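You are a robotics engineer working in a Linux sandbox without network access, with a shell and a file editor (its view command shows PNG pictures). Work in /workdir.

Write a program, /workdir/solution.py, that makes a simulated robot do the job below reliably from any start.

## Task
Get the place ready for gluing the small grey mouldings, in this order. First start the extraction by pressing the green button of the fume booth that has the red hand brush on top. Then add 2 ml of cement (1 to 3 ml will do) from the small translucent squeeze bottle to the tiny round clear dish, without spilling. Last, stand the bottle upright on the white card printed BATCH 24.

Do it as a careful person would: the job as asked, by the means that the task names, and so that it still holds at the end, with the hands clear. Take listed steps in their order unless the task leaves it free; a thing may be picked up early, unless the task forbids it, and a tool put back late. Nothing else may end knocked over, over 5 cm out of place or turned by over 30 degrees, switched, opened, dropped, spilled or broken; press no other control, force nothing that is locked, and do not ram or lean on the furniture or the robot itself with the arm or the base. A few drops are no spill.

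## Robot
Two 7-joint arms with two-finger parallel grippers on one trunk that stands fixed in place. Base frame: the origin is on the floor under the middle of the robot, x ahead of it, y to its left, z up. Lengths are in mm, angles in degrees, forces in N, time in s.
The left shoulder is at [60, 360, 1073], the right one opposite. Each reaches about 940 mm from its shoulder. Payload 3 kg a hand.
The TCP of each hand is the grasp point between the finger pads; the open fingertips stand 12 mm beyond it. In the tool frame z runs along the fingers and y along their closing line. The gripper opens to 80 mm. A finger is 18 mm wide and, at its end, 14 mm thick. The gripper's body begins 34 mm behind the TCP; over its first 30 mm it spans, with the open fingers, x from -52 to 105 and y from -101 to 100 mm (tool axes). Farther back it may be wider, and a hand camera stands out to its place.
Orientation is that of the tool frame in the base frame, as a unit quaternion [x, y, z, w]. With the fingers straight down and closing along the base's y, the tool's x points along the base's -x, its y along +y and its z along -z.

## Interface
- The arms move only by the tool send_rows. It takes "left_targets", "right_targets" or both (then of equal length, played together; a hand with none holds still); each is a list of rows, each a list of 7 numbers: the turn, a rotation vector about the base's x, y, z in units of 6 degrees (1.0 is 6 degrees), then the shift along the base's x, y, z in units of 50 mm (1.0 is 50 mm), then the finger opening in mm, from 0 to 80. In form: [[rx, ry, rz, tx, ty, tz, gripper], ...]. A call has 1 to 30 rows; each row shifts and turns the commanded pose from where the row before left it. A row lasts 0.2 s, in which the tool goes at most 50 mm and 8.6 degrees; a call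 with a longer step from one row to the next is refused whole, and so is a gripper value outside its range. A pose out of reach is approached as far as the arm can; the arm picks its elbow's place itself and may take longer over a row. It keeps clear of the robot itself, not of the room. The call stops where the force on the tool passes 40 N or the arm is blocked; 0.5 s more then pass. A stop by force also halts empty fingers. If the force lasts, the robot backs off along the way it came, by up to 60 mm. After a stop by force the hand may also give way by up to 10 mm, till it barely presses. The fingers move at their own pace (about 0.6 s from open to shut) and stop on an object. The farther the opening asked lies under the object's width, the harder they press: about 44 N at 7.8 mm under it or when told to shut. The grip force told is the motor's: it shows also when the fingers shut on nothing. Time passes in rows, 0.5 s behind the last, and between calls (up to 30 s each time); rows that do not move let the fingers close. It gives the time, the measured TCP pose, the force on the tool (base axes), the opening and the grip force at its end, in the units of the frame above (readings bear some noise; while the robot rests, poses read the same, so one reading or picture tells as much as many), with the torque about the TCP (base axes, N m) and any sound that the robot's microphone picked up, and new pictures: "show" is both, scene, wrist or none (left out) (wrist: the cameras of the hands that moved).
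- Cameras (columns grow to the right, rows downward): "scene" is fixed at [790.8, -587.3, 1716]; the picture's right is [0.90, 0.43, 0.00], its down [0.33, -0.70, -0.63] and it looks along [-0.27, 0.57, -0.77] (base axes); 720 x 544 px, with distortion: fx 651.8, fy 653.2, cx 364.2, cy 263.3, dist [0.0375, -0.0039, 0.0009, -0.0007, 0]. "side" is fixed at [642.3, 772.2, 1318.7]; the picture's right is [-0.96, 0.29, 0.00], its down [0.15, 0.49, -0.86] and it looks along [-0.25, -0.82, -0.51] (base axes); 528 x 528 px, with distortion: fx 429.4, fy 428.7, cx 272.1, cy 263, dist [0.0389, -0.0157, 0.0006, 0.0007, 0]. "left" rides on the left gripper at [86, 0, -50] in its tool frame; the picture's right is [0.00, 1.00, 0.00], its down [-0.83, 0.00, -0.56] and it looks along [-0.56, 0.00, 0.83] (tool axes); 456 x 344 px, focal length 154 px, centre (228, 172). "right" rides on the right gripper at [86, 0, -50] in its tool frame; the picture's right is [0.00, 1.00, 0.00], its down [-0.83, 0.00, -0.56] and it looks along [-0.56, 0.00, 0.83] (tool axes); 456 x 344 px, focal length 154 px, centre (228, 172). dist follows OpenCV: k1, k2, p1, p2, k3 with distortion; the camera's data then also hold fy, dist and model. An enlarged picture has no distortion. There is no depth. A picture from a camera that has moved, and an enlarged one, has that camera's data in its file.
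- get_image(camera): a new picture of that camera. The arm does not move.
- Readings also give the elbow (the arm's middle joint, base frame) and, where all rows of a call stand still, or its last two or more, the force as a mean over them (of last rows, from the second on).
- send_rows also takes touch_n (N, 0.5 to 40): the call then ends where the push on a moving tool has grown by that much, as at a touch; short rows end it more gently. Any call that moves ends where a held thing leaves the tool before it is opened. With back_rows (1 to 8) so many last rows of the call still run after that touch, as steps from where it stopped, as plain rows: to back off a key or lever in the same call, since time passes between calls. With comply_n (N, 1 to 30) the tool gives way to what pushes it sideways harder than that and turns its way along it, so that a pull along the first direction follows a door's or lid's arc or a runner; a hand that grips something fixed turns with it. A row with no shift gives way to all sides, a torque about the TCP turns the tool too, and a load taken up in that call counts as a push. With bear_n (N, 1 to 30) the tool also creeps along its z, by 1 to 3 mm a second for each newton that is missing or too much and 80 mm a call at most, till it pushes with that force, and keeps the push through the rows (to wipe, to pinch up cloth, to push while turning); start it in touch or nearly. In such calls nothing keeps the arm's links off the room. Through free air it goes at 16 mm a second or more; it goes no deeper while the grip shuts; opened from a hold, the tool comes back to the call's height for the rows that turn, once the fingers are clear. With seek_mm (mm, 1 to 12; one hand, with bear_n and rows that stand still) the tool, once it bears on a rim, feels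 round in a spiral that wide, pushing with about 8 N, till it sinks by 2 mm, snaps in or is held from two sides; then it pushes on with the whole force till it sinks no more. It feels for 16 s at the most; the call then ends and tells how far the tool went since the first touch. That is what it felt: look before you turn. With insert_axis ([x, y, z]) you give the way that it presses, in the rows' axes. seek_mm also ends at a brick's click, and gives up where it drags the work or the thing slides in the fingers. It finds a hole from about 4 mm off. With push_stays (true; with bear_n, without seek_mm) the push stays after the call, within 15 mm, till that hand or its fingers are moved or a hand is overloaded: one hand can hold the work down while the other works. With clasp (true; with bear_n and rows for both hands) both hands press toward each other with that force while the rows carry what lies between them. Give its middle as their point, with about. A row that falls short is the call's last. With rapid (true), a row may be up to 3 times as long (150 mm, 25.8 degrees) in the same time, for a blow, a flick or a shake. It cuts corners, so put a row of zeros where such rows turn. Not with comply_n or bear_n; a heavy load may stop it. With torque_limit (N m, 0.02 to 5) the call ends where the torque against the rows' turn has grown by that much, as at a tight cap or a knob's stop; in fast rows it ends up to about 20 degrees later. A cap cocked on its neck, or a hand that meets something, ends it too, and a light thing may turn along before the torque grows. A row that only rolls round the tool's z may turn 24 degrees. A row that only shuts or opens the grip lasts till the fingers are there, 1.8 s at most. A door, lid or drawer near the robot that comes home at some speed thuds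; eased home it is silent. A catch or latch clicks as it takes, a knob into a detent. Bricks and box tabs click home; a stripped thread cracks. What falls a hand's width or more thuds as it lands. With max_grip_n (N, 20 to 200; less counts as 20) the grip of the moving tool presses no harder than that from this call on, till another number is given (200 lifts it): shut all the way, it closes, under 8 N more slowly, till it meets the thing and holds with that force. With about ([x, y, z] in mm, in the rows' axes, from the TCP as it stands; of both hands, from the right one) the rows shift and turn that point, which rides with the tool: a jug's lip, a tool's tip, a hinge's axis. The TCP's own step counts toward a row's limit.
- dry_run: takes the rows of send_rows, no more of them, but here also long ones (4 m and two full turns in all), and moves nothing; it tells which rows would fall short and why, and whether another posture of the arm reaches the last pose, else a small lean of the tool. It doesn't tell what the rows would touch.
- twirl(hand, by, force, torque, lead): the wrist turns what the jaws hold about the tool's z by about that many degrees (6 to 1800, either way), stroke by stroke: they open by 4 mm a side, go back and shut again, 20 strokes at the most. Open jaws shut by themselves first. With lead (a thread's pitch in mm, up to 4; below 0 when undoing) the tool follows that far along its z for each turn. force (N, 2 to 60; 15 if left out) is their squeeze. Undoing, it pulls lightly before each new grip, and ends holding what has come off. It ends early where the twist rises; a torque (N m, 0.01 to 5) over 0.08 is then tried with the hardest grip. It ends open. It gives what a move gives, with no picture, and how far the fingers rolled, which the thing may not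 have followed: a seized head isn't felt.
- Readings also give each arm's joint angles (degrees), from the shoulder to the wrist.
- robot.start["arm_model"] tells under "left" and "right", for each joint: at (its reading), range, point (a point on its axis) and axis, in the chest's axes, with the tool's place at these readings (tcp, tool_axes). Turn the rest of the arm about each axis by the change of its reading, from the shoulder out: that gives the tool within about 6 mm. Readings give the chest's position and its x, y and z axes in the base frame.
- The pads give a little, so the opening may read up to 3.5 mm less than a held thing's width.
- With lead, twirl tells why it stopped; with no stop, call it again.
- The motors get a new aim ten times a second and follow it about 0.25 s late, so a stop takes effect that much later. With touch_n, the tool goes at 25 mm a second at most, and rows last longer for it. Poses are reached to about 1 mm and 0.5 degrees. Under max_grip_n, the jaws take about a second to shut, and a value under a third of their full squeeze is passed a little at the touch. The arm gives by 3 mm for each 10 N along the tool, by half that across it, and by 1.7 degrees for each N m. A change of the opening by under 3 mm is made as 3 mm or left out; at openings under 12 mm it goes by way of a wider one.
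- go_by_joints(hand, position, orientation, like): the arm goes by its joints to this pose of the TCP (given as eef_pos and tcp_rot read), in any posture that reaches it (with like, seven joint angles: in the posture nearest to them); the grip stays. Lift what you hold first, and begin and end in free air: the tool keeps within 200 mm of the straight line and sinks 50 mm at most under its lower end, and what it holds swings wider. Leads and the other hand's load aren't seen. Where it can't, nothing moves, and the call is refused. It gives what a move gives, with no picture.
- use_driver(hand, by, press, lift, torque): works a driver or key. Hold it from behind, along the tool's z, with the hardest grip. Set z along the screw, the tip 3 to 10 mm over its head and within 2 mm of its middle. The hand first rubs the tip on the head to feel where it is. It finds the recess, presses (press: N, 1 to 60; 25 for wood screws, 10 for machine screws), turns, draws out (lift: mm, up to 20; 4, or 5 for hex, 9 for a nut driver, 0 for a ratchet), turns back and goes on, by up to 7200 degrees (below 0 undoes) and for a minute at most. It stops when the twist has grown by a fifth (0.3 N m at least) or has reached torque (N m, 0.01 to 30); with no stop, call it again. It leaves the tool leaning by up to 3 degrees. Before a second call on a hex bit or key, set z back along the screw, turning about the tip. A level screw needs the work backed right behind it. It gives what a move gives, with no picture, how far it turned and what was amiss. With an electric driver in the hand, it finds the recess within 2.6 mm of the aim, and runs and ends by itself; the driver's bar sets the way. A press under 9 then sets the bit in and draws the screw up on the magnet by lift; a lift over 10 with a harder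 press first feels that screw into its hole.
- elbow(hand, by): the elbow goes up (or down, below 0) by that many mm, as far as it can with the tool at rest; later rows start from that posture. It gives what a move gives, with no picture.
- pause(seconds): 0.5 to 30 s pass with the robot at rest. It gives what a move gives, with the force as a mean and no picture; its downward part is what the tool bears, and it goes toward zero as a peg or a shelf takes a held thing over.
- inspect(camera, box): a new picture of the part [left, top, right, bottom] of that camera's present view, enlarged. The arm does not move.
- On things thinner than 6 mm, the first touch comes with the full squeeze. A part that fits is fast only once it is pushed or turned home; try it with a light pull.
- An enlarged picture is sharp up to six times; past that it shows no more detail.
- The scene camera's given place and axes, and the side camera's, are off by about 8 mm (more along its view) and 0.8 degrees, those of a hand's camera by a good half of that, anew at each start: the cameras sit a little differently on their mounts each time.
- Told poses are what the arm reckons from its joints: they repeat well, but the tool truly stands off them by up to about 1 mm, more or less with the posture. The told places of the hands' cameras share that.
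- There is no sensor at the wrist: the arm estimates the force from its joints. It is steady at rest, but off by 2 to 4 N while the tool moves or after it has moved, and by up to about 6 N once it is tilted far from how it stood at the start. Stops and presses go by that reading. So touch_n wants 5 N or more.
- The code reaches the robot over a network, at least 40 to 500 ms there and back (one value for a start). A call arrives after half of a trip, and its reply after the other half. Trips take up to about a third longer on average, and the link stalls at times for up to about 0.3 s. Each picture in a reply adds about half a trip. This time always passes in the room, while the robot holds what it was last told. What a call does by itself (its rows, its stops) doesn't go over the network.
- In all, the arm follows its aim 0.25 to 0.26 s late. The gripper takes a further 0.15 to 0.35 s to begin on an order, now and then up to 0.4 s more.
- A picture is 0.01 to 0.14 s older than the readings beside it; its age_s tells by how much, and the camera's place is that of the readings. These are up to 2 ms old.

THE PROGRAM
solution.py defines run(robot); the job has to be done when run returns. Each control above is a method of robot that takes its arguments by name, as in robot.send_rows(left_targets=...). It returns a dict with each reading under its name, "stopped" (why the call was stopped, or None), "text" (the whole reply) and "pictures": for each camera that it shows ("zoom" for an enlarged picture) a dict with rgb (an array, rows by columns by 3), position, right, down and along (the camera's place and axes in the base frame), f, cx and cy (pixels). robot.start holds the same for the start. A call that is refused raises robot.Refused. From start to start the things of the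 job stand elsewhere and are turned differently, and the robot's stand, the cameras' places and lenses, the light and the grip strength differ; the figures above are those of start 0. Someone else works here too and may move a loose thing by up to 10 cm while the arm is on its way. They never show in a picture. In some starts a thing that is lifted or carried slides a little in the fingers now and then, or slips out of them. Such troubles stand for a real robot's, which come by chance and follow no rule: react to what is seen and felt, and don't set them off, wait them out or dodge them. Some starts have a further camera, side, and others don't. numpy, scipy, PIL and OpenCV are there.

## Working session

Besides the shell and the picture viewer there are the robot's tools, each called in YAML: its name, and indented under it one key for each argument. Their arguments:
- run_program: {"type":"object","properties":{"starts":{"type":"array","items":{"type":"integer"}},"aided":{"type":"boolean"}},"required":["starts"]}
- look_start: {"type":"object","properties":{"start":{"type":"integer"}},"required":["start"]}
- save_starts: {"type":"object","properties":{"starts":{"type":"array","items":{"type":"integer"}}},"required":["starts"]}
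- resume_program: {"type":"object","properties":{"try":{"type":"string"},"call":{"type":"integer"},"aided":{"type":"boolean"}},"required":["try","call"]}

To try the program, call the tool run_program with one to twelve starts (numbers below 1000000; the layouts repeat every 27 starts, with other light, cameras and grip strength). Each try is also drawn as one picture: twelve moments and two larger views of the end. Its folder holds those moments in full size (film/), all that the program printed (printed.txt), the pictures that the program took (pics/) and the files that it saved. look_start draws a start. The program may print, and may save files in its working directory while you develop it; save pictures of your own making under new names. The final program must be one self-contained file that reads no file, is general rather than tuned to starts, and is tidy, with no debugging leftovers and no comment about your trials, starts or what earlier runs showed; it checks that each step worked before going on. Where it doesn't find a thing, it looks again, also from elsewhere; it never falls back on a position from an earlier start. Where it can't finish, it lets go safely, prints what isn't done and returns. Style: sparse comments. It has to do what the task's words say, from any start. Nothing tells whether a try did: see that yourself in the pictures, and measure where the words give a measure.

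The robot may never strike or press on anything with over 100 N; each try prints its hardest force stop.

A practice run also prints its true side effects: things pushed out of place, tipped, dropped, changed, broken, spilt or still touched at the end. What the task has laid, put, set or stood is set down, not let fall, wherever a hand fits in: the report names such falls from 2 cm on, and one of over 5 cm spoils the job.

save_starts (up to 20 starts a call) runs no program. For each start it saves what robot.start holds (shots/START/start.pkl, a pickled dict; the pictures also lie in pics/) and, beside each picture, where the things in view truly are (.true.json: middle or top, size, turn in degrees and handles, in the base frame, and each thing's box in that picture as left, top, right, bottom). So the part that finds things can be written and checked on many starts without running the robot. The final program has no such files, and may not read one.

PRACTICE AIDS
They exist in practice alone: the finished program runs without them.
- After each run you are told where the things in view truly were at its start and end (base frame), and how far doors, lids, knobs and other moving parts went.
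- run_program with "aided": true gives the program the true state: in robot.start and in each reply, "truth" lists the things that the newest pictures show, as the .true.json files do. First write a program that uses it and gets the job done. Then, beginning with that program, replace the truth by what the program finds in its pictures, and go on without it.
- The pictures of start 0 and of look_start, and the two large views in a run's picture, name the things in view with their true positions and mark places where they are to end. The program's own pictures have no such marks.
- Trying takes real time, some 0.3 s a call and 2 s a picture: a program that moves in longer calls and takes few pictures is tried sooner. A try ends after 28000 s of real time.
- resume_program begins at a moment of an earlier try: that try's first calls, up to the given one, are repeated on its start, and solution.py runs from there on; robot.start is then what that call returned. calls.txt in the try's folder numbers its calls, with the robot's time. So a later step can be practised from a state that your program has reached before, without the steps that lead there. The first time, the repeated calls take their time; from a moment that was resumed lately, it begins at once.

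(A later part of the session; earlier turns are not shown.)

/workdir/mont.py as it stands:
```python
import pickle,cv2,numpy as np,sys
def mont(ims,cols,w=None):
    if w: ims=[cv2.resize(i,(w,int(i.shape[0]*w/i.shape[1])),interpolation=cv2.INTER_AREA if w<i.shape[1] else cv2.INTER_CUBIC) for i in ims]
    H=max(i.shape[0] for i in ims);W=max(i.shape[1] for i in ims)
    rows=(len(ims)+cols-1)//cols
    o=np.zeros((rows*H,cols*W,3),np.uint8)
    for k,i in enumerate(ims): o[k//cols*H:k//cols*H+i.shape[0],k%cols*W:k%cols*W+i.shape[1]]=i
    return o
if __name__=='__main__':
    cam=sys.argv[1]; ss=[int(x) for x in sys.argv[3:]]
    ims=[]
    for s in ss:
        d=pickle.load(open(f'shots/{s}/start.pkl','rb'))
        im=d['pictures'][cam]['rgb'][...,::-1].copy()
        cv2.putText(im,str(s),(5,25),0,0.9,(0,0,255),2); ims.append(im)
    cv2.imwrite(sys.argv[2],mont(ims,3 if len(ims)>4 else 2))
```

```bash
cd /workdir && cat src/c_camera.py src/d_find.py
```

```text
class View:
    """A hand camera's picture, with the camera's corrected place and axes."""

    def __init__(self, rgb, f, centre, position, axes):
        self.rgb, self.f, self.centre, self.position, self.axes = rgb, f, centre, position, axes
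        self.hide_hand = True

    def reframed(self, origin, frame, hide_hand=True):
        """The same view in a world where the frame stands on the bench."""
        view = View(self.rgb, self.f, self.centre, (self.position - origin) @ frame + BENCH * UP, self.axes @ frame)
        view.hide_hand = hide_hand
        return view

    def project(self, points):
        local = (points - self.position) @ self.axes.T
        return self.centre + self.f * local[..., :2] / np.maximum(local[..., 2:], 1e-3)

    def ray(self, pixels):
        local = (np.asarray(pixels, float) - self.centre) / self.f
        ray = local @ self.axes[:2] + self.axes[2]
        return ray / np.linalg.norm(ray, axis=-1, keepdims=True)

    def hit(self, pixels, z):
        ray = self.ray(pixels)
        return self.position + ray * (z - self.position[2]) / ray[..., 2:]

    def sample(self, points):
        """The colours at a grid of points, and which of them are in view and clear of the hand."""
        pixels = self.project(points).astype(np.float32)
        inside = np.all((pixels > 0) & (pixels < np.array(self.rgb.shape[1::-1]) - 1), -1)
        spacings = np.linalg.norm(np.diff(pixels, axis=1), axis=-1)[inside[:, 1:]]
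        blur = np.clip(0.45 * np.median(spacings), 0.3, 6) if spacings.size else 1.0
        smooth = cv2.GaussianBlur(self.rgb.astype(np.float32), None, blur)
        colours = cv2.remap(smooth, pixels[..., 0], pixels[..., 1], cv2.INTER_LINEAR, borderMode=cv2.BORDER_REPLICATE)
        across, down = np.moveaxis((pixels - self.centre) / self.f, -1, 0)
        hand = (down > 0.25) & ((np.abs(across) > 0.28) | (down > 0.85))
        return colours, inside & ~(hand & self.hide_hand)


def slopes(colours):
    """The colours' relative change along the grid's two axes, as one complex number a channel."""
    image = np.log(colours + 10)
    first, second = (ndimage.gaussian_filter(image, (1, 1, 0), order) for order in ((1, 0, 0), (0, 1, 0)))
    return first + 1j * second


def peak(scores):
    """The highest score and its place in the grid, between the cells."""
    cell = np.unravel_index(np.argmax(scores), scores.shape)
    place = np.array(cell, float)
    for axis, line in enumerate((scores[:, cell[1]], scores[cell[0]])):
        if 0 < cell[axis] < len(line) - 1:
            before, top, after = line[cell[axis] - 1:cell[axis] + 2]
            place[axis] += 0.5 * (before - after) / min(before - 2 * top + after, -1e-9)
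    return scores[cell], place


# An open finger's pad as the camera sees it: mm across and down from the TCP, square to the sight.
PAD = np.array([(39.6, -12.8), (50.5, -12.9), (54.7, 0.7), (45.9, 8.6), (38.2, 8.6), (36.9, 3.1),
                (37.8, 1.4), (36.0, -0.8), (35.7, -4.6), (36.7, -8.5), (38.7, -9.8), (38.4, -11.2)])


def mount_shift(view, tcp, tool):
    """How far the camera sits off its told place, in tool axes, by the open pads; None if unsure."""
    step, told = 0.25, view.position
    plane = np.array([tool[:, 1], np.cross(tcp - told, tool[:, 1]) / np.linalg.norm(tcp - told)])
    middle = PAD.mean(0)
    shape = cv2.fillPoly(np.zeros((121, 121), np.uint8), [np.int32(16 * ((PAD - middle) / step + 60))], 255, cv2.LINE_AA, 4)
    outline = slopes(300.0 - shape.T[..., None])[..., 0]
    outline /= np.abs(outline).sum()
    offsets = (np.moveaxis(np.indices((241, 241)), 0, -1) - 120) * step
    for _ in range(4):
        seen, scores = [], []
        for side in ([-1, 1], [1, 1]):
            edges = slopes(view.sample(tcp + (middle + offsets) * side @ plane)[0]).mean(-1)
            edges /= np.abs(edges) + 0.02
            score, cell = peak(signal.correlate(edges, outline, "same", "fft").real)
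            seen.append((middle + (cell - 120) * step) * side)
            scores.append(score)
        scale = (seen[1][0] - seen[0][0]) / (2 * middle[0])
        view.position = tcp + middle[1] * plane[1] - (tcp + np.mean(seen, 0) @ plane - view.position) / scale
    shift = (view.position - told) @ tool
    sure = min(scores) > 0.3 and abs(seen[0][1] - seen[1][1]) < 2.5 and np.linalg.norm(shift) < 25
    return shift if sure else None


class Camera:
    def __init__(self, arm):
        self.arm = arm
        self.whole = arm.link.robot.start["pictures"][arm.side]
        self.offset = (self.whole["position"] - arm.read("eef_pos")) @ arm.tool
        self.axes = np.array([self.whole[k] for k in ("right", "down", "along")]) @ arm.tool

    def view(self, picture):
        tool, centre = self.arm.tool, np.array([picture["cx"], picture["cy"]]) - 0.5
        return View(picture["rgb"], picture["f"], centre, self.arm.read("eef_pos") + tool @ self.offset, self.axes @ tool.T)

    def calibrate(self):
        """Correct the camera's place on the hand, if the open pads stand out from what is behind them."""
        tcp, tool = self.arm.read("eef_pos"), self.arm.tool
        shift = mount_shift(self.look([tcp - 75 * tool[:, 1], tcp + 75 * tool[:, 1]]), tcp, tool)
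        if shift is not None:
            self.offset = self.offset + shift
        return shift is not None

    def enlarge(self, box):
        box = [int(round(v)) for v in box]
        return self.view(self.arm.link.call("inspect", camera=self.arm.side, box=box)["pictures"]["zoom"])

    def look(self, points=None):
        """A picture: the whole view, or the part round the points, enlarged."""
        side = self.arm.side
        if points is None:
            return self.view(self.arm.link.call("get_image", camera=side)["pictures"][side])
        size = np.array(self.whole["rgb"].shape[1::-1])
        pixels = np.clip(self.view(self.whole).project(np.asarray(points)), 0, size)
        low, high = pixels.min(0), pixels.max(0)
        half = size / 2 * np.clip(np.max((high - low) / size), 1 / 6, 1)
        middle = np.clip((low + high) / 2, half, size - half)
        return self.enlarge([*(middle - half), *(middle + half)])

    def panorama(self):
        """The view ahead of the fingers, put together from four threefold enlargements."""
        whole = self.view(self.whole)
        width, height = np.array(whole.rgb.shape[1::-1]) / 3
        size = int(6 * width - 24), int(6 * height - 24)
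        f, centre = 3 * whole.f, 3 * (whole.centre - [width / 2 + 4, 1])
        canvas = np.zeros((*size[::-1], 3), np.float32)
        for top in (0, height - 4):
            for left in (width / 2 + 2, 3 * width / 2 - 2):
                tile = self.enlarge([left, top, left + width, top + height])
                warp = np.c_[np.eye(2) * f / tile.f, centre - tile.centre * f / tile.f]
                part = cv2.warpAffine(tile.rgb + np.float32(1), warp, size, flags=cv2.INTER_CUBIC)
                filled = ndimage.binary_erosion(part.any(2), iterations=4, border_value=1)
                shared = filled & canvas.any(2)
                gain = np.median(canvas[shared] / np.maximum(part[shared], 1), 0) if shared.any() else 1.0
                canvas[filled] = part[filled] * gain
        canvas *= 150 / np.median(canvas)
        return View(np.clip(canvas, 0, 255).astype(np.uint8), f, centre, whole.position, whole.axes)

    def stance(self, target, distance, heading, pitch, lean=17.0):
        """The pose that has the target that far from the camera, so many degrees off the tool's z."""
        sight = attitude(heading, pitch - lean)[:, 2]
        return pose(target - distance * sight - attitude(heading, pitch) @ self.offset, heading, pitch)


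def around(centre, reach, low=0.0, high=0.0):
    """Points that bound an upright cylinder on the bench."""
    ring = on_bench(centre) + reach * flat(np.arange(0.0, 360.0, 30.0))
    return np.vstack([ring + low * UP, ring + high * UP])


# The booth, measured from its green button's face: ahead into the booth, to the left, over the bench.
BOOTH_FRONT, BOOTH_TOP, BOOTH_LINTEL = 8.0, 315.0, 240.0
BOOTH_SPAN, BOOTH_MOUTH = (-52.0, 665.0), (62.0, 636.0)
BENCH_MIDDLE = (-300.0, 450.0)
STATIONS = (((-390, 540), (-220, 370)), ((-250, 620), (-400, 330)), ((-170, 500), (-420, 720), (-300, 200)))
BUTTON_HEIGHT, BUTTON_RADIUS, BUTTON_DEPTH, STOP_ABOVE = 148.0, 14.0, 7.0, 87.0

# Round things as (height, radius) circles.
BOTTLE_RADIUS, BOTTLE_BORE, BOTTLE_SHOULDER, BOTTLE_TIP = 21.0, 20.1, 48.0, 83.0
BOTTLE_RINGS = ((1.5, BOTTLE_RADIUS), (BOTTLE_SHOULDER, BOTTLE_RADIUS), (68.5, 9.8), (BOTTLE_TIP, 2.75))
NOZZLE_RADII = (1.6, 2.6)
DISH_RINGS = ((7.0, 17.0), (4.0, 15.2))
CARD_SIZE, CARD_TOP = np.array([127.0, 76.0]), 2.0


def tints(colours):
    """Masks of the strongly red, green, blue and yellow parts."""
    hue, strength, value = np.moveaxis(cv2.cvtColor(colours.astype(np.float32), cv2.COLOR_RGB2HSV), -1, 0)
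    ranges = {"red": (0, 20, 0.5), "green": (150, 26, 0.45), "blue": (218, 20, 0.55), "yellow": (54, 14, 0.55)}
    return {name: (np.abs(wrap(hue - middle)) < width) & (strength > least) & (value > 30)
            for name, (middle, width, least) in ranges.items()}


def blobs(mask):
    _, _, stats, centres = cv2.connectedComponentsWithStats(mask.astype(np.uint8))
    return list(zip(centres[1:], stats[1:, cv2.CC_STAT_AREA]))


def hulls(mask, least):
    """The convex hulls of the mask's parts that have at least so many cells."""
    filled = np.zeros(mask.shape, np.uint8)
    for outline in cv2.findContours(mask.astype(np.uint8), cv2.RETR_EXTERNAL, cv2.CHAIN_APPROX_NONE)[0]:
        if cv2.contourArea(outline) >= least:
            cv2.fillConvexPoly(filled, cv2.convexHull(outline), 1)
    return filled > 0


def find_buttons(view):
    """The green buttons that have a red one above them."""
    masks, found = tints(view.rgb), []
    for pixel, area in blobs(masks["green"]):
        point = view.hit(pixel, BENCH + BUTTON_HEIGHT)
        depth = (point - view.position) @ view.axes[2]
        if depth < 50 or not 0.3 < area * (depth / view.f / BUTTON_RADIUS) ** 2 / np.pi < 2.5:
            continue
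        above = view.project(point + STOP_ABOVE * UP)
        if any(np.linalg.norm(red - above) < 25 * view.f / depth and 0.4 < size / area < 8
               for red, size in blobs(masks["red"])):
            found.append(point)
    return found


def room_heading(view, near):
    """Of the four ways in which the furniture's level edges run, the one nearest a heading."""
    grey = cv2.cvtColor(view.rgb, cv2.COLOR_RGB2GRAY)
    ends = view.ray(cv2.createLineSegmentDetector().detect(grey)[0].reshape(-1, 2, 2))
    normals = np.cross(ends[:, 0], ends[:, 1])
    headings = near + np.arange(-45, 45, 0.1)
    off = wrap(headings[:, None] - bearing(normals.T), 90)
    return headings[np.argmax(np.exp(-0.5 * off ** 2) @ (normals[:, :2] ** 2).sum(1))]


def level_grid(centre, reach, step, height=0.0):
    count = int(reach / step)
    offsets = (np.moveaxis(np.indices((2 * count + 1, 2 * count + 1)), 0, -1) - count) * step
    return on_bench(centre, height) + np.pad(offsets, ((0, 0), (0, 0), (0, 1)))


def ring_scores(view, points, radius):
    """For each point of a level grid, how well edges follow a circle round it (1 at best)."""
    step = np.linalg.norm(points[0, 1] - points[0, 0])
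    colours, seen = view.sample(points)
    edges = (slopes(colours) ** 2).sum(-1)
    size = np.abs(edges) + 1e-12
    weight = seen * size / (size + 6 * np.percentile(size[seen] if seen.any() else size, 30))
    span = int(radius / step) + 4
    x, y = np.indices((2 * span + 1, 2 * span + 1)) - span
    band = np.exp(-0.5 * ((np.hypot(x, y) - radius / step) / 0.8) ** 2)
    radial = np.exp(-2j * np.arctan2(y, x))
    return sum(signal.fftconvolve(weight * (edges / size) ** n, band / band.sum() * radial ** n, "same").real
               for n in (1, 2, 3)) / 3


def round_scores(rings, view, centre, reach, step):
    return np.mean([ring_scores(view, level_grid(centre, reach, step, height), radius) for height, radius in rings], 0)


def outline_scores(edges, corners, step):
    """For each cell, how well edges face into an outline round it: (best score, its turn)."""
    span = int(np.linalg.norm(corners, axis=1).max() / step) + 5
    best, turns = np.full(edges.shape, -1.0), np.zeros(edges.shape)
    for turn in np.arange(0.0, 180.0, 2.5):
        turned = corners @ np.array([flat(turn), flat(turn + 90)])[:, :2]
        shape = cv2.fillPoly(np.zeros((2 * span + 1,) * 2, np.uint8), [np.int32(16 * (turned / step + span))], 255, cv2.LINE_AA, 4)
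        outline = slopes(shape.T[..., None] + 1e3)[..., 0]
        scores = signal.correlate(edges, outline / np.abs(outline).sum(), "same", "fft").real
        turns[scores > best] = turn
        best = np.maximum(best, scores)
    return best, turns


def card_scores(view, centre, reach, step):
    """How well a bright rectangle of the card's size, with dark print on it, lies round each point."""
    colours, seen = view.sample(level_grid(centre, reach, step, CARD_TOP))
    edges = slopes(colours).mean(-1)
    corners = CARD_SIZE / 2 * np.array([(1, 1), (-1, 1), (-1, -1), (1, -1)])
    scores, _ = outline_scores(seen * edges / (np.abs(edges) + 0.02), corners, step)
    grey = colours.mean(-1)
    ink = grey < 0.75 * ndimage.grey_closing(grey, int(9 / step) + 1)
    return scores * (ndimage.uniform_filter(1.0 * ink, int(CARD_SIZE[1] / step)) > 0.005)


def best_place(scorer, view, centre, reach, step):
    score, cell = peak(scorer(view, centre, reach, step))
    return score, level_grid(centre, reach, step)[0, 0] + [*(cell * step), 0]


def find_held(view):
    """The nozzle's tip and the shoulder's middle of a bottle seen from its tip; None if there is none."""
    def circles(height, radii, centre, reach, step):
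        score, place = best_place(partial(round_scores, [(height, r) for r in radii]), view, centre, reach, step)
        return score, place + height * UP

    def nozzle(near, rises, reach, step):
        return max((circles(near[2] - BENCH + rise, NOZZLE_RADII, near, reach, step) for rise in rises), key=lambda f: f[0])

    _, tip = nozzle(on_bench([0, 0], BOTTLE_TIP), np.arange(-15, 10, 4), 20, 0.2)
    score, tip = nozzle(tip, np.arange(-3.5, 4, 0.5), 6, 0.08)
    roundness, shoulder = circles(tip[2] - BENCH - BOTTLE_TIP + BOTTLE_SHOULDER, [BOTTLE_BORE], tip, 38, 0.3)
    return (tip, shoulder) if score > 0.35 and roundness > 0.25 else None


def clutter(view, points):
    """Where small dark things lie on the bench, among a level grid of points."""
    colours, seen = view.sample(points)
    red = colours[..., 0].astype(np.uint8)
    dark = (red < 0.76 * cv2.medianBlur(red, 61)) | tints(colours)["red"]
    return ndimage.binary_opening(dark & seen, np.ones((2, 2)))


# How to score a thing; its radius and height; the grid's step from afar and from near; the least
# score from near; how many places are worth a look.
Kind = namedtuple("Kind", "scorer radius top coarse fine least guesses")
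KINDS = {"bottle": Kind(partial(round_scores, BOTTLE_RINGS), BOTTLE_RADIUS, BOTTLE_TIP, 1.0, 0.4, 0.25, 3),
         "card": Kind(card_scores, 74.0, CARD_TOP, 2.0, 1.0, 0.45, 2),
         "dish": Kind(partial(round_scores, DISH_RINGS), 17.0, 7.0, 1.0, 0.3, 0.2, 12)}
```

```bash
cd /workdir && cat src/e_job.py
```

```text
GRIPS = ((66.0, 38.0), (63.0, 41.0))  # the hand's pitch, and the TCP's height on the bottle
CARRY, FIRM = 20.0, 20.0  # the foot's height on the way; the grip's force
LOOK_TILT, POUR_TILT, POUR_HEIGHT, POUR_SHORT = 38.0, 106.0, 18.5, 10.0
ML_PER_NEWTON, ML_ON_TILTING, ENOUGH_ML = 0.118, 0.1, 1.4
HEADINGS = np.arange(0.0, 360.0, 15.0)


class Hold:
    """How the bottle sits in the hand: the pitch at which it is upright, and its foot in tool axes."""

    def __init__(self, pitch, foot):
        self.pitch, self.foot = pitch, foot
        self.axes = attitude(0.0, pitch)
        self.tip = foot + BOTTLE_TIP * self.axes[2]

    def pose(self, point, heading, tilt=0.0, along=0.0):
        """The hand's pose that has the bottle's axis, so far above its foot, at the point."""
        pitch = self.pitch - tilt
        return pose(point - attitude(heading, pitch) @ (self.foot + along * self.axes[2]), heading, pitch)

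    def balls(self):
        ring = flat(np.arange(0.0, 360.0, 45.0))
        points = np.vstack([radius * ring + height * UP for height, radius in BOTTLE_RINGS])
        return np.c_[self.foot + points @ self.axes, np.zeros(len(points))]

    def measured(self, arm):
        """The hold as the camera shows it now; None if it shows no bottle."""
        tcp, tool = arm.read("eef_pos"), arm.tool
        view = arm.camera.look(tcp + 1.2 * self.balls()[:, :3] @ tool.T)
        found = find_held(view.reframed(tcp + tool @ self.foot, tool @ self.axes.T, hide_hand=False))
        if found is None:
            return None
        tip, shoulder = (self.foot + (point - BENCH * UP) @ self.axes for point in found)
        axis = (tip - shoulder) * [1, 0, 1]
        axis /= np.linalg.norm(axis)
        return Hold(np.degrees(np.arctan2(axis[0], -axis[2])), tip - BOTTLE_TIP * axis)

    def shift_to(self, other):
        return max(np.linalg.norm(other.foot - self.foot), np.linalg.norm(other.tip - self.tip))


def grasp_route(point, heading, pitch, height):
    grip = on_bench(point, height)
    return [pose(grip - back * flat(heading) + up * UP, heading, pitch) for back, up in ((100, 40), (36, 22), (0, 0))]


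def pour_route(hold, dish, come, heading, lift):
    """From upright before the dish, by a half tilt for a last look, to the nozzle just over it."""
    aim = dish - POUR_SHORT * flat(heading)
    route = [hold.pose(dish - 85 * flat(come) + CARRY * UP, come),
             hold.pose(dish - 45 * flat(come) + 99 * UP, come, LOOK_TILT, BOTTLE_TIP)]
    for tilt, height in ((LOOK_TILT, 97), (55, 83), (70, 64), (90, 37), (POUR_TILT, POUR_HEIGHT)):
        route.append(hold.pose(aim + (height + lift * (tilt > 60)) * UP, heading, tilt, BOTTLE_TIP))
    return route


def set_route(hold, point, heading, tilt):
    """From before the point to just over it; a bottle that leans a little rights itself."""
    foot = point + BOTTLE_RADIUS * np.sin(np.radians(tilt)) * UP
    return [hold.pose(foot - back * flat(heading) + up * UP, heading, tilt) for back, up in ((80, CARRY), (0, CARRY), (0, 5))]


def carry_leads(start, goal):
    """Ways with the bottle low over the bench: straight, swerving, or a little higher."""
    middle = (start + goal) / 2
    shifts = [np.zeros(3), 25 * UP] + [size * flat(a) for a in (0.0, 90.0, 180.0, 270.0) for size in (70, 150)]
    return [[middle + [*shift, 0, 0], goal] for shift in shifts]


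class Job:
    def __init__(self, robot):
        self.link, self.obstacles = Link(robot), Obstacles()
        self.arms = [Arm(self.link, side, self.obstacles) for side in ("right", "left")]
        cells, shoulder = self.obstacles.cells, self.arms[1].shoulder
        self.obstacles.put("robot", (cells[..., 0] < shoulder[0] + 100) & (np.abs(cells[..., 1]) < shoulder[1] + 100), 390)
        self.obstacles.put("unseen", np.ones(Obstacles.SHAPE, bool), 90)
        self.arm, self.places = self.arms[0], {}
        self.button = self.facing = self.eased = None
        self.given = 0.0

    def rest(self, arm, turn=0.0, pitch=0.0):
        arm.reach([pose([400, np.copysign(470, arm.shoulder[1]), BENCH + 460], 180 + turn, pitch)])

    # The extraction

    def start_extraction(self):
        for arm in self.arms:
            self.calibrate(arm)
        self.find_booth()
        self.press_button()

    def calibrate(self, arm):
        for turn, pitch in ((0, -35), (30, -35), (-30, -25), (0, 0)):
            self.rest(arm, turn, pitch)
            if arm.camera.calibrate():
                return
        print(f"The {arm.side} hand's camera is used at its told place.")

    def booth_point(self, ahead, left, height=0.0):
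        return on_bench(self.button + ahead * flat(self.facing) + left * flat(self.facing + 90), height)

    def booth_cells(self):
        return [(self.obstacles.cells - self.button[:2]) @ flat(self.facing + a)[:2] for a in (0, 90)]

    def map_booth(self):
        ahead, left = self.booth_cells()
        plan = (ahead > BOOTH_FRONT) & (left > BOOTH_SPAN[0]) & (left < BOOTH_SPAN[1])
        mouth = (ahead < 150) & (left > BOOTH_MOUTH[0]) & (left < BOOTH_MOUTH[1])
        self.obstacles.put("booth", plan & ~mouth, BOOTH_TOP)
        self.obstacles.put("lintel", plan, BOOTH_TOP, BOOTH_LINTEL)
        self.obstacles.put("sill", plan, 24)

    def find_booth(self):
        right, left = self.arms
        for arm, turn in ((right, 0), (right, -55), (right, -25), (left, 0), (left, 55), (right, 30), (right, -85)):
            self.rest(arm, turn, -35)
            view = arm.camera.look()
            for self.button in find_buttons(view):
                self.facing = room_heading(view, bearing(self.button))
                if self.sight_button(arm, 60) and self.brush_on_top(arm):
                    return self.map_booth()
        raise Failure("no booth with a green button and a red brush on top was found")

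    def sight_button(self, arm, reach):
        view = arm.camera.look([self.button + (STOP_ABOVE + reach) * UP, self.button - reach * UP])
        for point in find_buttons(view):
            if gap(point, self.button) < 2 * reach:
                self.button = point - BUTTON_DEPTH * flat(self.facing)
                return True
        return False

    def brush_on_top(self, arm):
        step = 2.0
        top = level_grid(self.booth_point(340, np.mean(BOOTH_SPAN)), 300, step, BOOTH_TOP + 50)
        colours, _ = arm.camera.look(top[::50, ::50].reshape(-1, 3)).sample(top)
        return tints(colours)["red"].sum() * step ** 2 > 1500

    def press_button(self):
        self.arm = arm = min(self.arms, key=lambda a: gap(a.shoulder, self.button))
        inward, fingertip = flat(self.facing), np.array([6.0, 0.0, 12.0])

        def stroke(heading, pitch):
            touch = self.button - attitude(heading, pitch) @ fingertip
            return [pose(touch + shift, heading, pitch) for shift in (30 * UP - 95 * inward, -22 * inward, 4 * inward)]

        arm.fingers(SHUT)
        for force in (12, 16, 20):
            options = [(turn, pitch) for turn in (0, -10, 10, -20, 20) for pitch in (75, 69)]
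            bonus = [-abs(turn) / 5 - (75 - pitch) / 3 for turn, pitch in options]
            _, way, _ = arm.choose([stroke(self.facing + turn, pitch) for turn, pitch in options], bonus, skip=("booth", "lintel"))
            arm.go(way)
            if not self.sight_button(arm, 40):
                self.find_booth()
                continue
            self.map_booth()
            back, near, home = stroke(*way[-1, 3:])
            arm.go([near], step=25)
            reply = arm.go([home + [*(12 * inward), 0, 0]], step=2, touch_n=force)
            arm.go([near, back], step=25)
            if "click" in str(reply.get("heard")):
                arm.opening = OPEN
                return self.rest(arm)
        raise Failure("the green button did not click")

    # Finding the things on the bench

    def survey(self, stations):
        """Views down on the bench from places before the booth, given as (ahead, left)."""
        arm, views = self.arm, []
        options = [(turn, pitch) for turn in (0, -20, 20, -50, 50) for pitch in (17, 5)]
        for station in stations:
            target = self.booth_point(*station)
            try:
                arm.reach([arm.camera.stance(target, 450, self.facing + 180 + turn, pitch) for turn, pitch in options],
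                          bonus=[-abs(turn) / 5 - (17 - pitch) / 3 for turn, pitch in options])
            except NoWay:
                continue
            views.append(arm.camera.panorama())
        return views

    def map_bench(self, views):
        def level(height):
            return np.dstack([self.obstacles.cells, np.full(Obstacles.SHAPE, BENCH + height)])

        ahead, left = self.booth_cells()
        known = (ahead > -80) & (left > BOOTH_MOUTH[0]) & (left < BOOTH_MOUTH[1])
        for name, tint, top in (("tray", "yellow", 28), ("bin", "blue", 85)):
            samples = [view.sample(level(top)) for view in views]
            self.obstacles.put(name, hulls(np.any([tints(c)[tint] & seen for c, seen in samples], 0), 60), top)
        known |= np.any([seen for _, seen in samples], 0)
        self.obstacles.put("unseen", ~ndimage.binary_dilation(known, iterations=8), 90)
        self.obstacles.put("clutter", np.any([clutter(view, level(6)) for view in views], 0), 12)

    def guesses(self, name, views):
        """The likeliest places for the thing in the views, the best first."""
        kind, middle, reach = KINDS[name], self.booth_point(*BENCH_MIDDLE), 420
        grid = level_grid(middle, reach, kind.coarse)
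        scores = np.array([kind.scorer(view, middle, reach, kind.coarse) for view in views])
        scores = (scores.max(0) + scores.sum(0) / np.maximum(sum(view.sample(grid)[1] for view in views), 1)) / 2
        scores[self.obstacles.covered(grid, ("tray", "bin", "sill", "bottle"))] = 0
        for _ in range(kind.guesses):
            guess = grid[np.unravel_index(np.argmax(scores), scores.shape)]
            scores[np.linalg.norm(grid - guess, axis=-1) < kind.radius + 10] = 0
            yield guess

    def search(self, name, views=None):
        """Find the thing anywhere on the bench: from high up, then close over each likely place."""
        arm, kind = self.arm, KINDS[name]
        self.forget(name)
        options = [(heading, pitch) for heading in HEADINGS[::2] for pitch in (30, 12)]
        for stations in STATIONS:
            views = views or self.survey(stations)
            for guess in self.guesses(name, views) if views else ():
                try:
                    arm.reach([arm.camera.stance(guess, 200 + kind.top, *option) for option in options])
                except NoWay:
                    continue
                if self.sight(name, guess):
                    return
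            views = None
        raise Failure(f"the {name} was not found")

    def sight(self, name, near, base=0.0):
        """Look for the thing near a point, from where the hand is, and note its place."""
        kind = KINDS[name]
        view = self.arm.camera.look(around(near, kind.radius + 18, base, base + kind.top))
        score, place = best_place(kind.scorer, view.reframed(on_bench([0, 0], base), np.eye(3)), near, kind.radius + 45, kind.fine)
        if score > kind.least:
            self.places[name] = place
            self.obstacles.layers.pop("lost " + name, None)
            self.obstacles.put(name, self.obstacles.disc(place, kind.radius + 2) & (name != "card"), kind.top + 1)
        return score > kind.least

    def forget(self, name):
        """Rise clear of whatever stands on the bench, as the thing may be anywhere."""
        here = self.arm.pose
        self.obstacles.layers.pop(name, None)
        if here[2] < BENCH + 150:
            goals = [pose(on_bench(here, 150) - back * flat(self.facing), *here[3:]) for back in (0, 50, 100)]
            self.arm.reach(goals, bonus=[0, -5, -10], leads=lambda start, goal: [[(start + goal) / 2]])
        self.obstacles.put("lost " + name, np.ones(Obstacles.SHAPE, bool), KINDS[name].top + 3)

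    def still_there(self, name, tolerance):
        """Whether the thing is seen where it was; if not, its new place is found."""
        expected = self.places[name]
        if not self.sight(name, expected):
            self.search(name)
            return False
        return gap(self.places[name], expected) <= tolerance

    # Handling the bottle

    def with_bottle(self, action):
        """Take the bottle if need be and do the action; after a slip, find the bottle and go on."""
        for _ in range(4):
            try:
                if not self.arm.hold:
                    self.pick_up()
                return action()
            except Slipped:
                self.let_go()
                self.search("bottle")
        raise Failure("the bottle kept slipping")

    def let_go(self):
        self.arm.hold = None
        self.arm.fingers(OPEN, 5)

    def check_hold(self):
        """Note how the bottle sits in the hand, and give how far it has shifted there."""
        arm = self.arm
        hold = arm.hold.measured(arm) or arm.hold.measured(arm)
        if hold is None or abs(arm.read("opening") - 2 * BOTTLE_RADIUS) > 5:
            raise Slipped("the bottle is not in the fingers")
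        shift, arm.hold = arm.hold.shift_to(hold), hold
        return shift

    def pick_up(self):
        arm = self.arm
        grips = [(heading, *grip) for heading in HEADINGS for grip in GRIPS]
        bonus = [-8.0 * (grip[1:] != GRIPS[0]) for grip in grips]
        for _ in range(5):
            index, way, _ = arm.choose([grasp_route(self.places["bottle"], *grip) for grip in grips], bonus, skip=("bottle",))
            arm.go(way)
            if not self.still_there("bottle", 8):
                continue
            place = self.places["bottle"]
            route = grasp_route(place, way[-1, 3], *grips[index][1:])
            arm.go(route[1:], step=15)
            planned = Hold(route[-1][4], (place - arm.read("eef_pos")) @ arm.tool)
            seen = planned.measured(arm)
            if seen is None or planned.shift_to(seen) > 7:
                arm.go(route[1::-1], step=15)
                continue
            arm.hold = planned
            self.obstacles.layers.pop("bottle")
            arm.fingers(SHUT, 8, max_grip_n=FIRM)
            self.eased = self.eased or self.gauge_grip()
            arm.go([arm.pose + [0, 0, CARRY, 0, 0]], step=10)
            return self.check_hold()
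        raise Failure("the bottle could not be picked up")

    def gauge_grip(self):
        """While the bottle stands, find the opening that eases the grip by one squeeze's worth."""
        arm, depth, tried = self.arm, 2.6, []
        width = float(arm.read("opening"))
        for wanted in (7, 7, 7, 13, 13):
            eased = arm.fingers(width - depth, 5)
            firm = arm.fingers(SHUT, 8)
            if abs(firm - eased - wanted) < 1.5:
                return width - depth
            if firm - eased > 3 and eased > 5:
                tried.append((abs(firm - eased - 7), width - depth))
            depth *= np.clip((firm - wanted) / max(eased, 1), 0.5, 2)
        if not tried:
            raise Failure("the grip on the bottle can't be varied")
        return min(tried)[1]

    def add_cement(self):
        self.arm = min(self.arms, key=lambda a: gap(a.shoulder, self.booth_point(*BENCH_MIDDLE)))
        views = self.survey(STATIONS[0])
        if not views:
            raise Failure("the bench could not be looked over")
        self.map_bench(views)
        for name in KINDS:
            self.search(name, views)
        self.with_bottle(self.pour)

    def pour(self):
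        arm = self.arm
        options = [(heading + swing, heading, lift) for heading in HEADINGS for swing in (0, -35, 35) for lift in (0, 7)]
        bonus = [-abs(come - heading) / 12 - lift for come, heading, lift in options]
        for _ in range(6):
            if self.given >= ENOUGH_ML:
                return
            index, way, rest = arm.choose([pour_route(arm.hold, self.places["dish"], *o) for o in options], bonus, carry_leads)
            arm.go(way, step=25, turn=6)
            arm.go(rest[:2], step=15, turn=5)
            if not self.still_there("dish", 6) or self.check_hold() > 4:
                continue
            route = pour_route(arm.hold, self.places["dish"], way[-1, 3], rest[-1, 3], options[index][2])
            arm.go(route[2:], step=10, turn=4)
            self.squeeze()
            arm.go(route[-2::-1], step=10, turn=5)
        raise Failure(f"only about {self.given:.1f} ml were added")

    def squeeze(self):
        """Each easing lets air into the bottle, and each squeeze drives out cement by its force."""
        arm = self.arm
        self.given += ML_ON_TILTING
        for _ in range(4):
            eased = arm.fingers(self.eased, 5)
            arm.fingers(SHUT, 1)
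            self.link.call("pause", seconds=4.5)
            rise = float(arm.read("grip_force")) - eased
            if rise < 2:
                self.eased += 0.4
            else:
                self.given += ML_PER_NEWTON * rise
            if self.given >= ENOUGH_ML:
                return

    def stand_bottle(self):
        for _ in range(3):
            self.with_bottle(partial(self.set_down, "card"))
            if gap(self.places["bottle"], self.places["card"]) < 15:
                return self.rest(self.arm)
        raise Failure("the bottle did not stay on the middle of the card")

    def set_down(self, name):
        arm, top = self.arm, CARD_TOP
        options = [(heading, tilt) for heading in HEADINGS for tilt in (0, 5, 10)]
        self.check_hold()
        for _ in range(5):
            plans = [set_route(arm.hold, self.places[name] + top * UP, *option) for option in options]
            index, way, _ = arm.choose(plans, [-1.5 * tilt for _, tilt in options], carry_leads)
            arm.go(way, step=25, turn=6)
            if self.still_there(name, 8) and self.check_hold() < 4:
                break
        else:
            raise Failure(f"the {name} did not stay in its place")
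        point, heading = self.places[name], way[-1, 3]
        _, over, near = set_route(arm.hold, point + top * UP, heading, options[index][1])
        arm.go([over, near], step=15)
        for force in (7, 12):
            arm.go([near - [0, 0, 7, 0, 0]], step=1, touch_n=force)
            if arm.pose[2] < near[2] - 3:
                break
        self.let_go()
        arm.go([arm.pose + [*(up * UP - back * flat(heading)), 0, 0] for back, up in ((36, 22), (100, 40))], step=15)
        if not self.sight("bottle", point, top):
            self.search("bottle")

    def give_up(self):
        """Stand the bottle down if it is held, and take the hand away."""
        arm = self.arm
        try:
            if arm.hold:
                self.places["old place"] = self.places["bottle"]
                self.set_down("card")
            self.rest(arm)
        except Failure as failure:
            print(f"The hand could not be taken away: {failure}.")


def run(robot):
    job = Job(robot)
    steps = [("starting the extraction", job.start_extraction), ("adding the cement", job.add_cement),
             ("standing the bottle on the card", job.stand_bottle)]
    for index, (_, step) in enumerate(steps):
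        try:
            step()
        except Failure as failure:
            print(f"Not done: {', '.join(name for name, _ in steps[index:])}; {failure}.")
            return job.give_up()
    print(f"Done: the extraction is on, about {job.given:.1f} ml were added, and the bottle stands on the card.")
```

```bash
cd /workdir && cat dev.py x4.py tl.py mk.py t_dish3.py; ls runs
```

```text
import pickle as _pk
np.set_printoptions(precision=1, suppress=True, linewidth=200)
TRUTH = {}
_call = Link.call
def _note(reply):
    T = reply.get('truth') or []
    for t in (T['things'] if isinstance(T, dict) else T): TRUTH[t['name']] = t
def _call2(self, control, **a):
    r = _call(self, control, **a); _note(r); return r
Link.call = _call2
def thing(k):
    for n, t in TRUTH.items():
        if k in n: return t
_N = [0]
def keep(name, view, arm=None, **more):
    _N[0] += 1
    d = dict(rgb=view.rgb, position=view.position, axes=view.axes, f=view.f, centre=view.centre, truth={k: thing(k) for k in ('green start button of the left', 'bottle', 'dish', 'card')}, **more)
    if arm: d.update(tcp=arm.read('eef_pos'), tool=arm.tool, opening=float(arm.read('opening')), side=arm.side)
    _pk.dump(d, open(f'{_N[0]:02d}_{name}.pkl', 'wb'))
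# logging wrappers round the real program (works aided or not)
LOG=[]
def _t(s): return f"{s.link.state['time']:.0f}"
_look=Camera.look
def look(s,points=None): s.last=v=_look(s,points); return v
Camera.look=look
_bp=best_place
def best_place(*a):
    r=_bp(*a); _bp.last=r; return r
_sight=Job.sight
def sight(s,name,near,base=0.):
    ok=_sight(s,name,near,base); sc,p=_bp.last; t=thing(name); keep(name,s.arm.camera.last,s.arm,near=near,score=sc,place=p)
    print(f"{_t(s)} {name[0]}{'' if ok else ' NO'} {sc:.2f}", f"e{gap(p,t['centre']):.1f}" if t else p[:2], f"d{gap(p,near):.0f}" if gap(p,near)>6 else '',end='| '); return ok
Job.sight=sight
_meas=Hold.measured
def measured(s,arm):
    h=_meas(s,arm); keep('hold',arm.camera.last,arm,hold=(s.pitch,s.foot))
    print('h NO' if h is None else f"h{s.shift_to(h):.1f}"+(f" p{h.pitch:.0f} {h.foot}" if s.shift_to(h)>2.5 else ''),end='| '); return h
Hold.measured=measured
_surv=Job.survey
def survey(s,st):
    vs=_surv(s,st); [keep('survey',v,s.arm) for v in vs]; print('survey',end='| '); return vs
Job.survey=survey
_fing=Arm.fingers
def fingers(s,o,rows=4,**k):
    f=_fing(s,o,rows,**k)
    if s.hold and rows>1: print(f'{f:.1f}' if o==0 else f'({o:.1f}:{f:.1f})',end=' ')
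    return f
Arm.fingers=fingers
_sq=Job.squeeze
def squeeze(s):
    a=s.arm; z=lambda n:keep(n,a.camera.look(around(s.places['dish'],22,high=22)),a,place=s.places['dish'])
    print('\nSQ',end=' '); z('pour'); _sq(s); z('poured'); print(f"{a.read('grip_force')} given {s.given:.2f}",end='| ')
Job.squeeze=squeeze
_go=Arm.go
def go(s,route,step=40.,turn=7.,**k):
    if step==15 and turn==5: keep('before',s.camera.look(around(JOB[0].places['dish'],24,high=7)),s,place=JOB[0].places['dish'])
    try: r=_go(s,route,step,turn,**k)
    except Failure as f: print('EXC',f,s.pose,s.read('opening'),end='| '); raise
    if step==10 and turn==5: keep('afterwards',s.camera.look(around(JOB[0].places['dish'],24,high=7)),s,place=JOB[0].places['dish'])
    if step==1: print('touch' if r['stopped'] else 'notouch',f"{s.pose[2]-route[0][2]-2:.1f}",end='| ')
    return r
Arm.go=go
JOB=[]; _init=Job.__init__
def init(s,robot): _note(robot.start); _init(s,robot); JOB.append(s)
Job.__init__=init
_cal=Camera.calibrate
def calibrate(s):
    o=s.offset; ok=_cal(s)
    if not ok: print('CAL NO',end='| '); keep('pads',s.last,s.arm)
    return ok
Camera.calibrate=calibrate
import glob, pickle, sys, time
exec(''.join(open(f).read() for f in sorted(glob.glob('/workdir/src/*.py'))))
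np.set_printoptions(precision=1,suppress=True,linewidth=220)
from mont import mont
def load(f,shift=None):
    d=pickle.load(open(f,'rb')); v=View(d['rgb'],d['f'],d['centre'],d['position']+(0 if shift is None else d['tool']@shift),d['axes']); v.d=d; v.name=f.split('/')[-2].split('start')[1]+' '+f.split('/')[-1][:-4]; return v
def show(ims,cols,w=None,out='view/a.png'): cv2.imwrite(out,mont([np.ascontiguousarray(i[...,::-1]) for i in ims],cols,w))
def label(im,t):
    im=np.ascontiguousarray(im); cv2.putText(im,t,(3,14),0,.5,(255,0,0),1); return im
_S={}
def cal(f):
    d=pickle.load(open(f,'rb')); run=f.rsplit('/',1)[0]; key=run,d['side']
    if key not in _S:
        _S[key]=None
        for g in sorted(glob.glob(run+'/*pads*.pkl')):
            v=load(g)
            if v.d['side']==d['side']: _S[key]=mount_shift(v,v.d['tcp'],v.d['tool']); break
    return load(f,_S[key])
def true(v,k): return on_bench(v.d['truth'][k]['centre'])
import sys,cv2,pickle,glob
from mont import mont
out,cols,w=sys.argv[1],int(sys.argv[2]),int(sys.argv[3])
ims=[]
for f in sys.argv[4:]:
    im=pickle.load(open(f,'rb'))['rgb'][...,::-1].copy()
    cv2.putText(im,f.split('/')[-2][4:].replace('start','')+' '+f.split('/')[-1][:-4],(3,16),0,.55,(0,0,255),2); ims.append(im)
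cv2.imwrite(out,mont(ims,cols,w or None))
from tl import *
def opaque(col,seen,step,T):
    c=np.log(col+10); ref=np.median(c[seen&(c.mean(-1)>np.median(c.mean(-1)[seen]))],0) if seen.sum()>9 else 0; c=c-ref
    m=ndimage.gaussian_filter(c[...,1]-c[...,0],.5/step)>T
    return ndimage.binary_dilation(m,iterations=max(1,round(GROW/step)))
def rs(view,points,radius,N,T,floor,minvis):
    step=np.linalg.norm(points[0,1]-points[0,0]); colours,seen=view.sample(points)
    edges=(slopes(colours)**2).sum(-1); size=np.abs(edges)+1e-12
    free=~opaque(colours,seen,step,T)
    weight=seen*free*size/(size+floor*np.percentile(size[seen] if seen.any() else size,30))
    span=int(radius/step)+4; x,y=np.indices((2*span+1,2*span+1))-span
    band=np.exp(-.5*((np.hypot(x,y)-radius/step)/.8)**2); band/=band.sum(); radial=np.exp(-2j*np.arctan2(y,x))
    s=sum(signal.fftconvolve((weight*(edges/size)**n).astype(np.complex64),(band*radial**n).astype(np.complex64),'same').real for n in range(1,N+1))/N
    return s/np.maximum(signal.fftconvolve(1.*free,band,'same'),minvis)**POW
def scorer(v,c,reach,step): return np.mean([rs(v,level_grid(c,reach,step,h),r,*PAR) for h,r in DISH_RINGS],0)
def ev(v,c,reach,step,excl):
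    S=scorer(v,c,reach,step); P=level_grid(c,reach,step); t=true(v,'dish'); d=np.linalg.norm(P-t,axis=-1)
    sc=np.where(d<excl,S,0).max(); ob=np.linalg.norm(P-true(v,'bottle'),axis=-1)<50
    F=np.where((d>excl*1.5)&~ob,S,-1); pk=(F==ndimage.maximum_filter(F,int(40/step)))&(F>sc)
    return sc,F.max(),pk.sum()
SV=[cal(f) for r in('018_start28','018_start41','020_start55','020_start68','018_start35') for f in sorted(glob.glob(f'runs/{r}/*survey.pkl'))[1:4]]
CL=[cal(f) for r in('018_start28','018_start41','020_start55','020_start68','018_start35','020_start61') for f in sorted(glob.glob(f'runs/{r}/*_dish*.pkl')) if not('018' in f and '14_' in f)]
for *PAR,GROW,POW in eval(sys.argv[1]):
    print(PAR,GROW,POW); print('  survey',end=' ')
    for v in SV:
        g=v.d['truth']['green start button of the left']; u=np.array(g['axis']); c=np.array(g['handles'][0])-230*u+450*np.cross(UP,u)
        print('%.2f/%.2f r%d |'%ev(v,c,270,1,6),end=' ')
    R=np.array([ev(v,v.d.get('near',true(v,'dish')),55,.3,4) for v in CL]); print('\n  close',np.round(np.sort(R[:,0][R[:,0]>0]),2).tolist(),'false',np.round(np.sort(R[:,1])[-4:],2).tolist())
002_start1
004_start2
005_start2
006_start2
007_start2
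008_start2
009_start5
010_start2
011_start2
012_start2
013_start2
014_start1
014_start7
015_start1
015_start14
015_start23
015_start3
016_start14
016_start7
017_start0
018_start28
018_start34
018_start35
018_start38
018_start41
018_start43
019_start29
019_start44
019_start48
020_start55
020_start61
020_start68
```

```bash
cd /workdir && ls; ls shots | head -50 | tr '\n' ' '; ls runs/020_start55; cat mont.py
```

```text
build.py
dev.py
e1.py
e10.py
e11.py
e12.py
e2.py
e3.py
e4.py
e5.py
e6.py
e7.py
e8.py
e9.py
kin.py
lev1.py
lib0.py
mk.py
mont.py
mp.py
orth.py
ov.py
pics
runs
shots
solution.py
src
start0
t_bot.py
t_but.py
t_cal.py
t_card.py
t_d2.py
t_dish.py
t_dish3.py
t_feas.py
t_hold.py
t_hold2.py
t_lev.py
t_lev2.py
t_lev3.py
t_lev4.py
t_lev5.py
t_lev6.py
t_pad.py
t_plane.py
t_prof.py
tab.py
tl.py
view
x1.py
x2.py
x3.py
x4.py
0 1 10 11 12 13 14 15 16 17 18 19 2 20 21 22 23 24 25 26 27 28 29 3 30 31 32 33 34 35 36 37 38 39 4 5 6 7 8 9 01_survey.pkl
02_survey.pkl
03_bottle.pkl
04_card.pkl
05_dish.pkl
06_bottle.pkl
07_hold.pkl
08_hold.pkl
09_before.pkl
10_dish.pkl
11_survey.pkl
12_survey.pkl
13_dish.pkl
14_dish.pkl
15_dish.pkl
16_dish.pkl
17_dish.pkl
18_dish.pkl
19_dish.pkl
20_dish.pkl
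21_dish.pkl
22_dish.pkl
23_dish.pkl
24_dish.pkl
25_survey.pkl
26_survey.pkl
27_dish.pkl
28_dish.pkl
29_dish.pkl
30_before.pkl
31_dish.pkl
32_hold.pkl
33_pour.pkl
34_poured.pkl
35_afterwards.pkl
36_hold.pkl
37_card.pkl
38_hold.pkl
39_bottle.pkl
calls.txt
film
film.png
pics
printed.txt
solution.py
import pickle,cv2,numpy as np,sys
def mont(ims,cols,w=None):
    if w: ims=[cv2.resize(i,(w,int(i.shape[0]*w/i.shape[1])),interpolation=cv2.INTER_AREA if w<i.shape[1] else cv2.INTER_CUBIC) for i in ims]
    H=max(i.shape[0] for i in ims);W=max(i.shape[1] for i in ims)
    rows=(len(ims)+cols-1)//cols
    o=np.zeros((rows*H,cols*W,3),np.uint8)
    for k,i in enumerate(ims): o[k//cols*H:k//cols*H+i.shape[0],k%cols*W:k%cols*W+i.shape[1]]=i
    return o
if __name__=='__main__':
    cam=sys.argv[1]; ss=[int(x) for x in sys.argv[3:]]
    ims=[]
    for s in ss:
        d=pickle.load(open(f'shots/{s}/start.pkl','rb'))
        im=d['pictures'][cam]['rgb'][...,::-1].copy()
        cv2.putText(im,str(s),(5,25),0,0.9,(0,0,255),2); ims.append(im)
    cv2.imwrite(sys.argv[2],mont(ims,3 if len(ims)>4 else 2))
```

```bash
cd /workdir && python mk.py view/a.png 2 880 runs/020_start55/0[12]_survey.pkl runs/020_start68/0[12]_survey.pkl
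```

```text
(no output)
```

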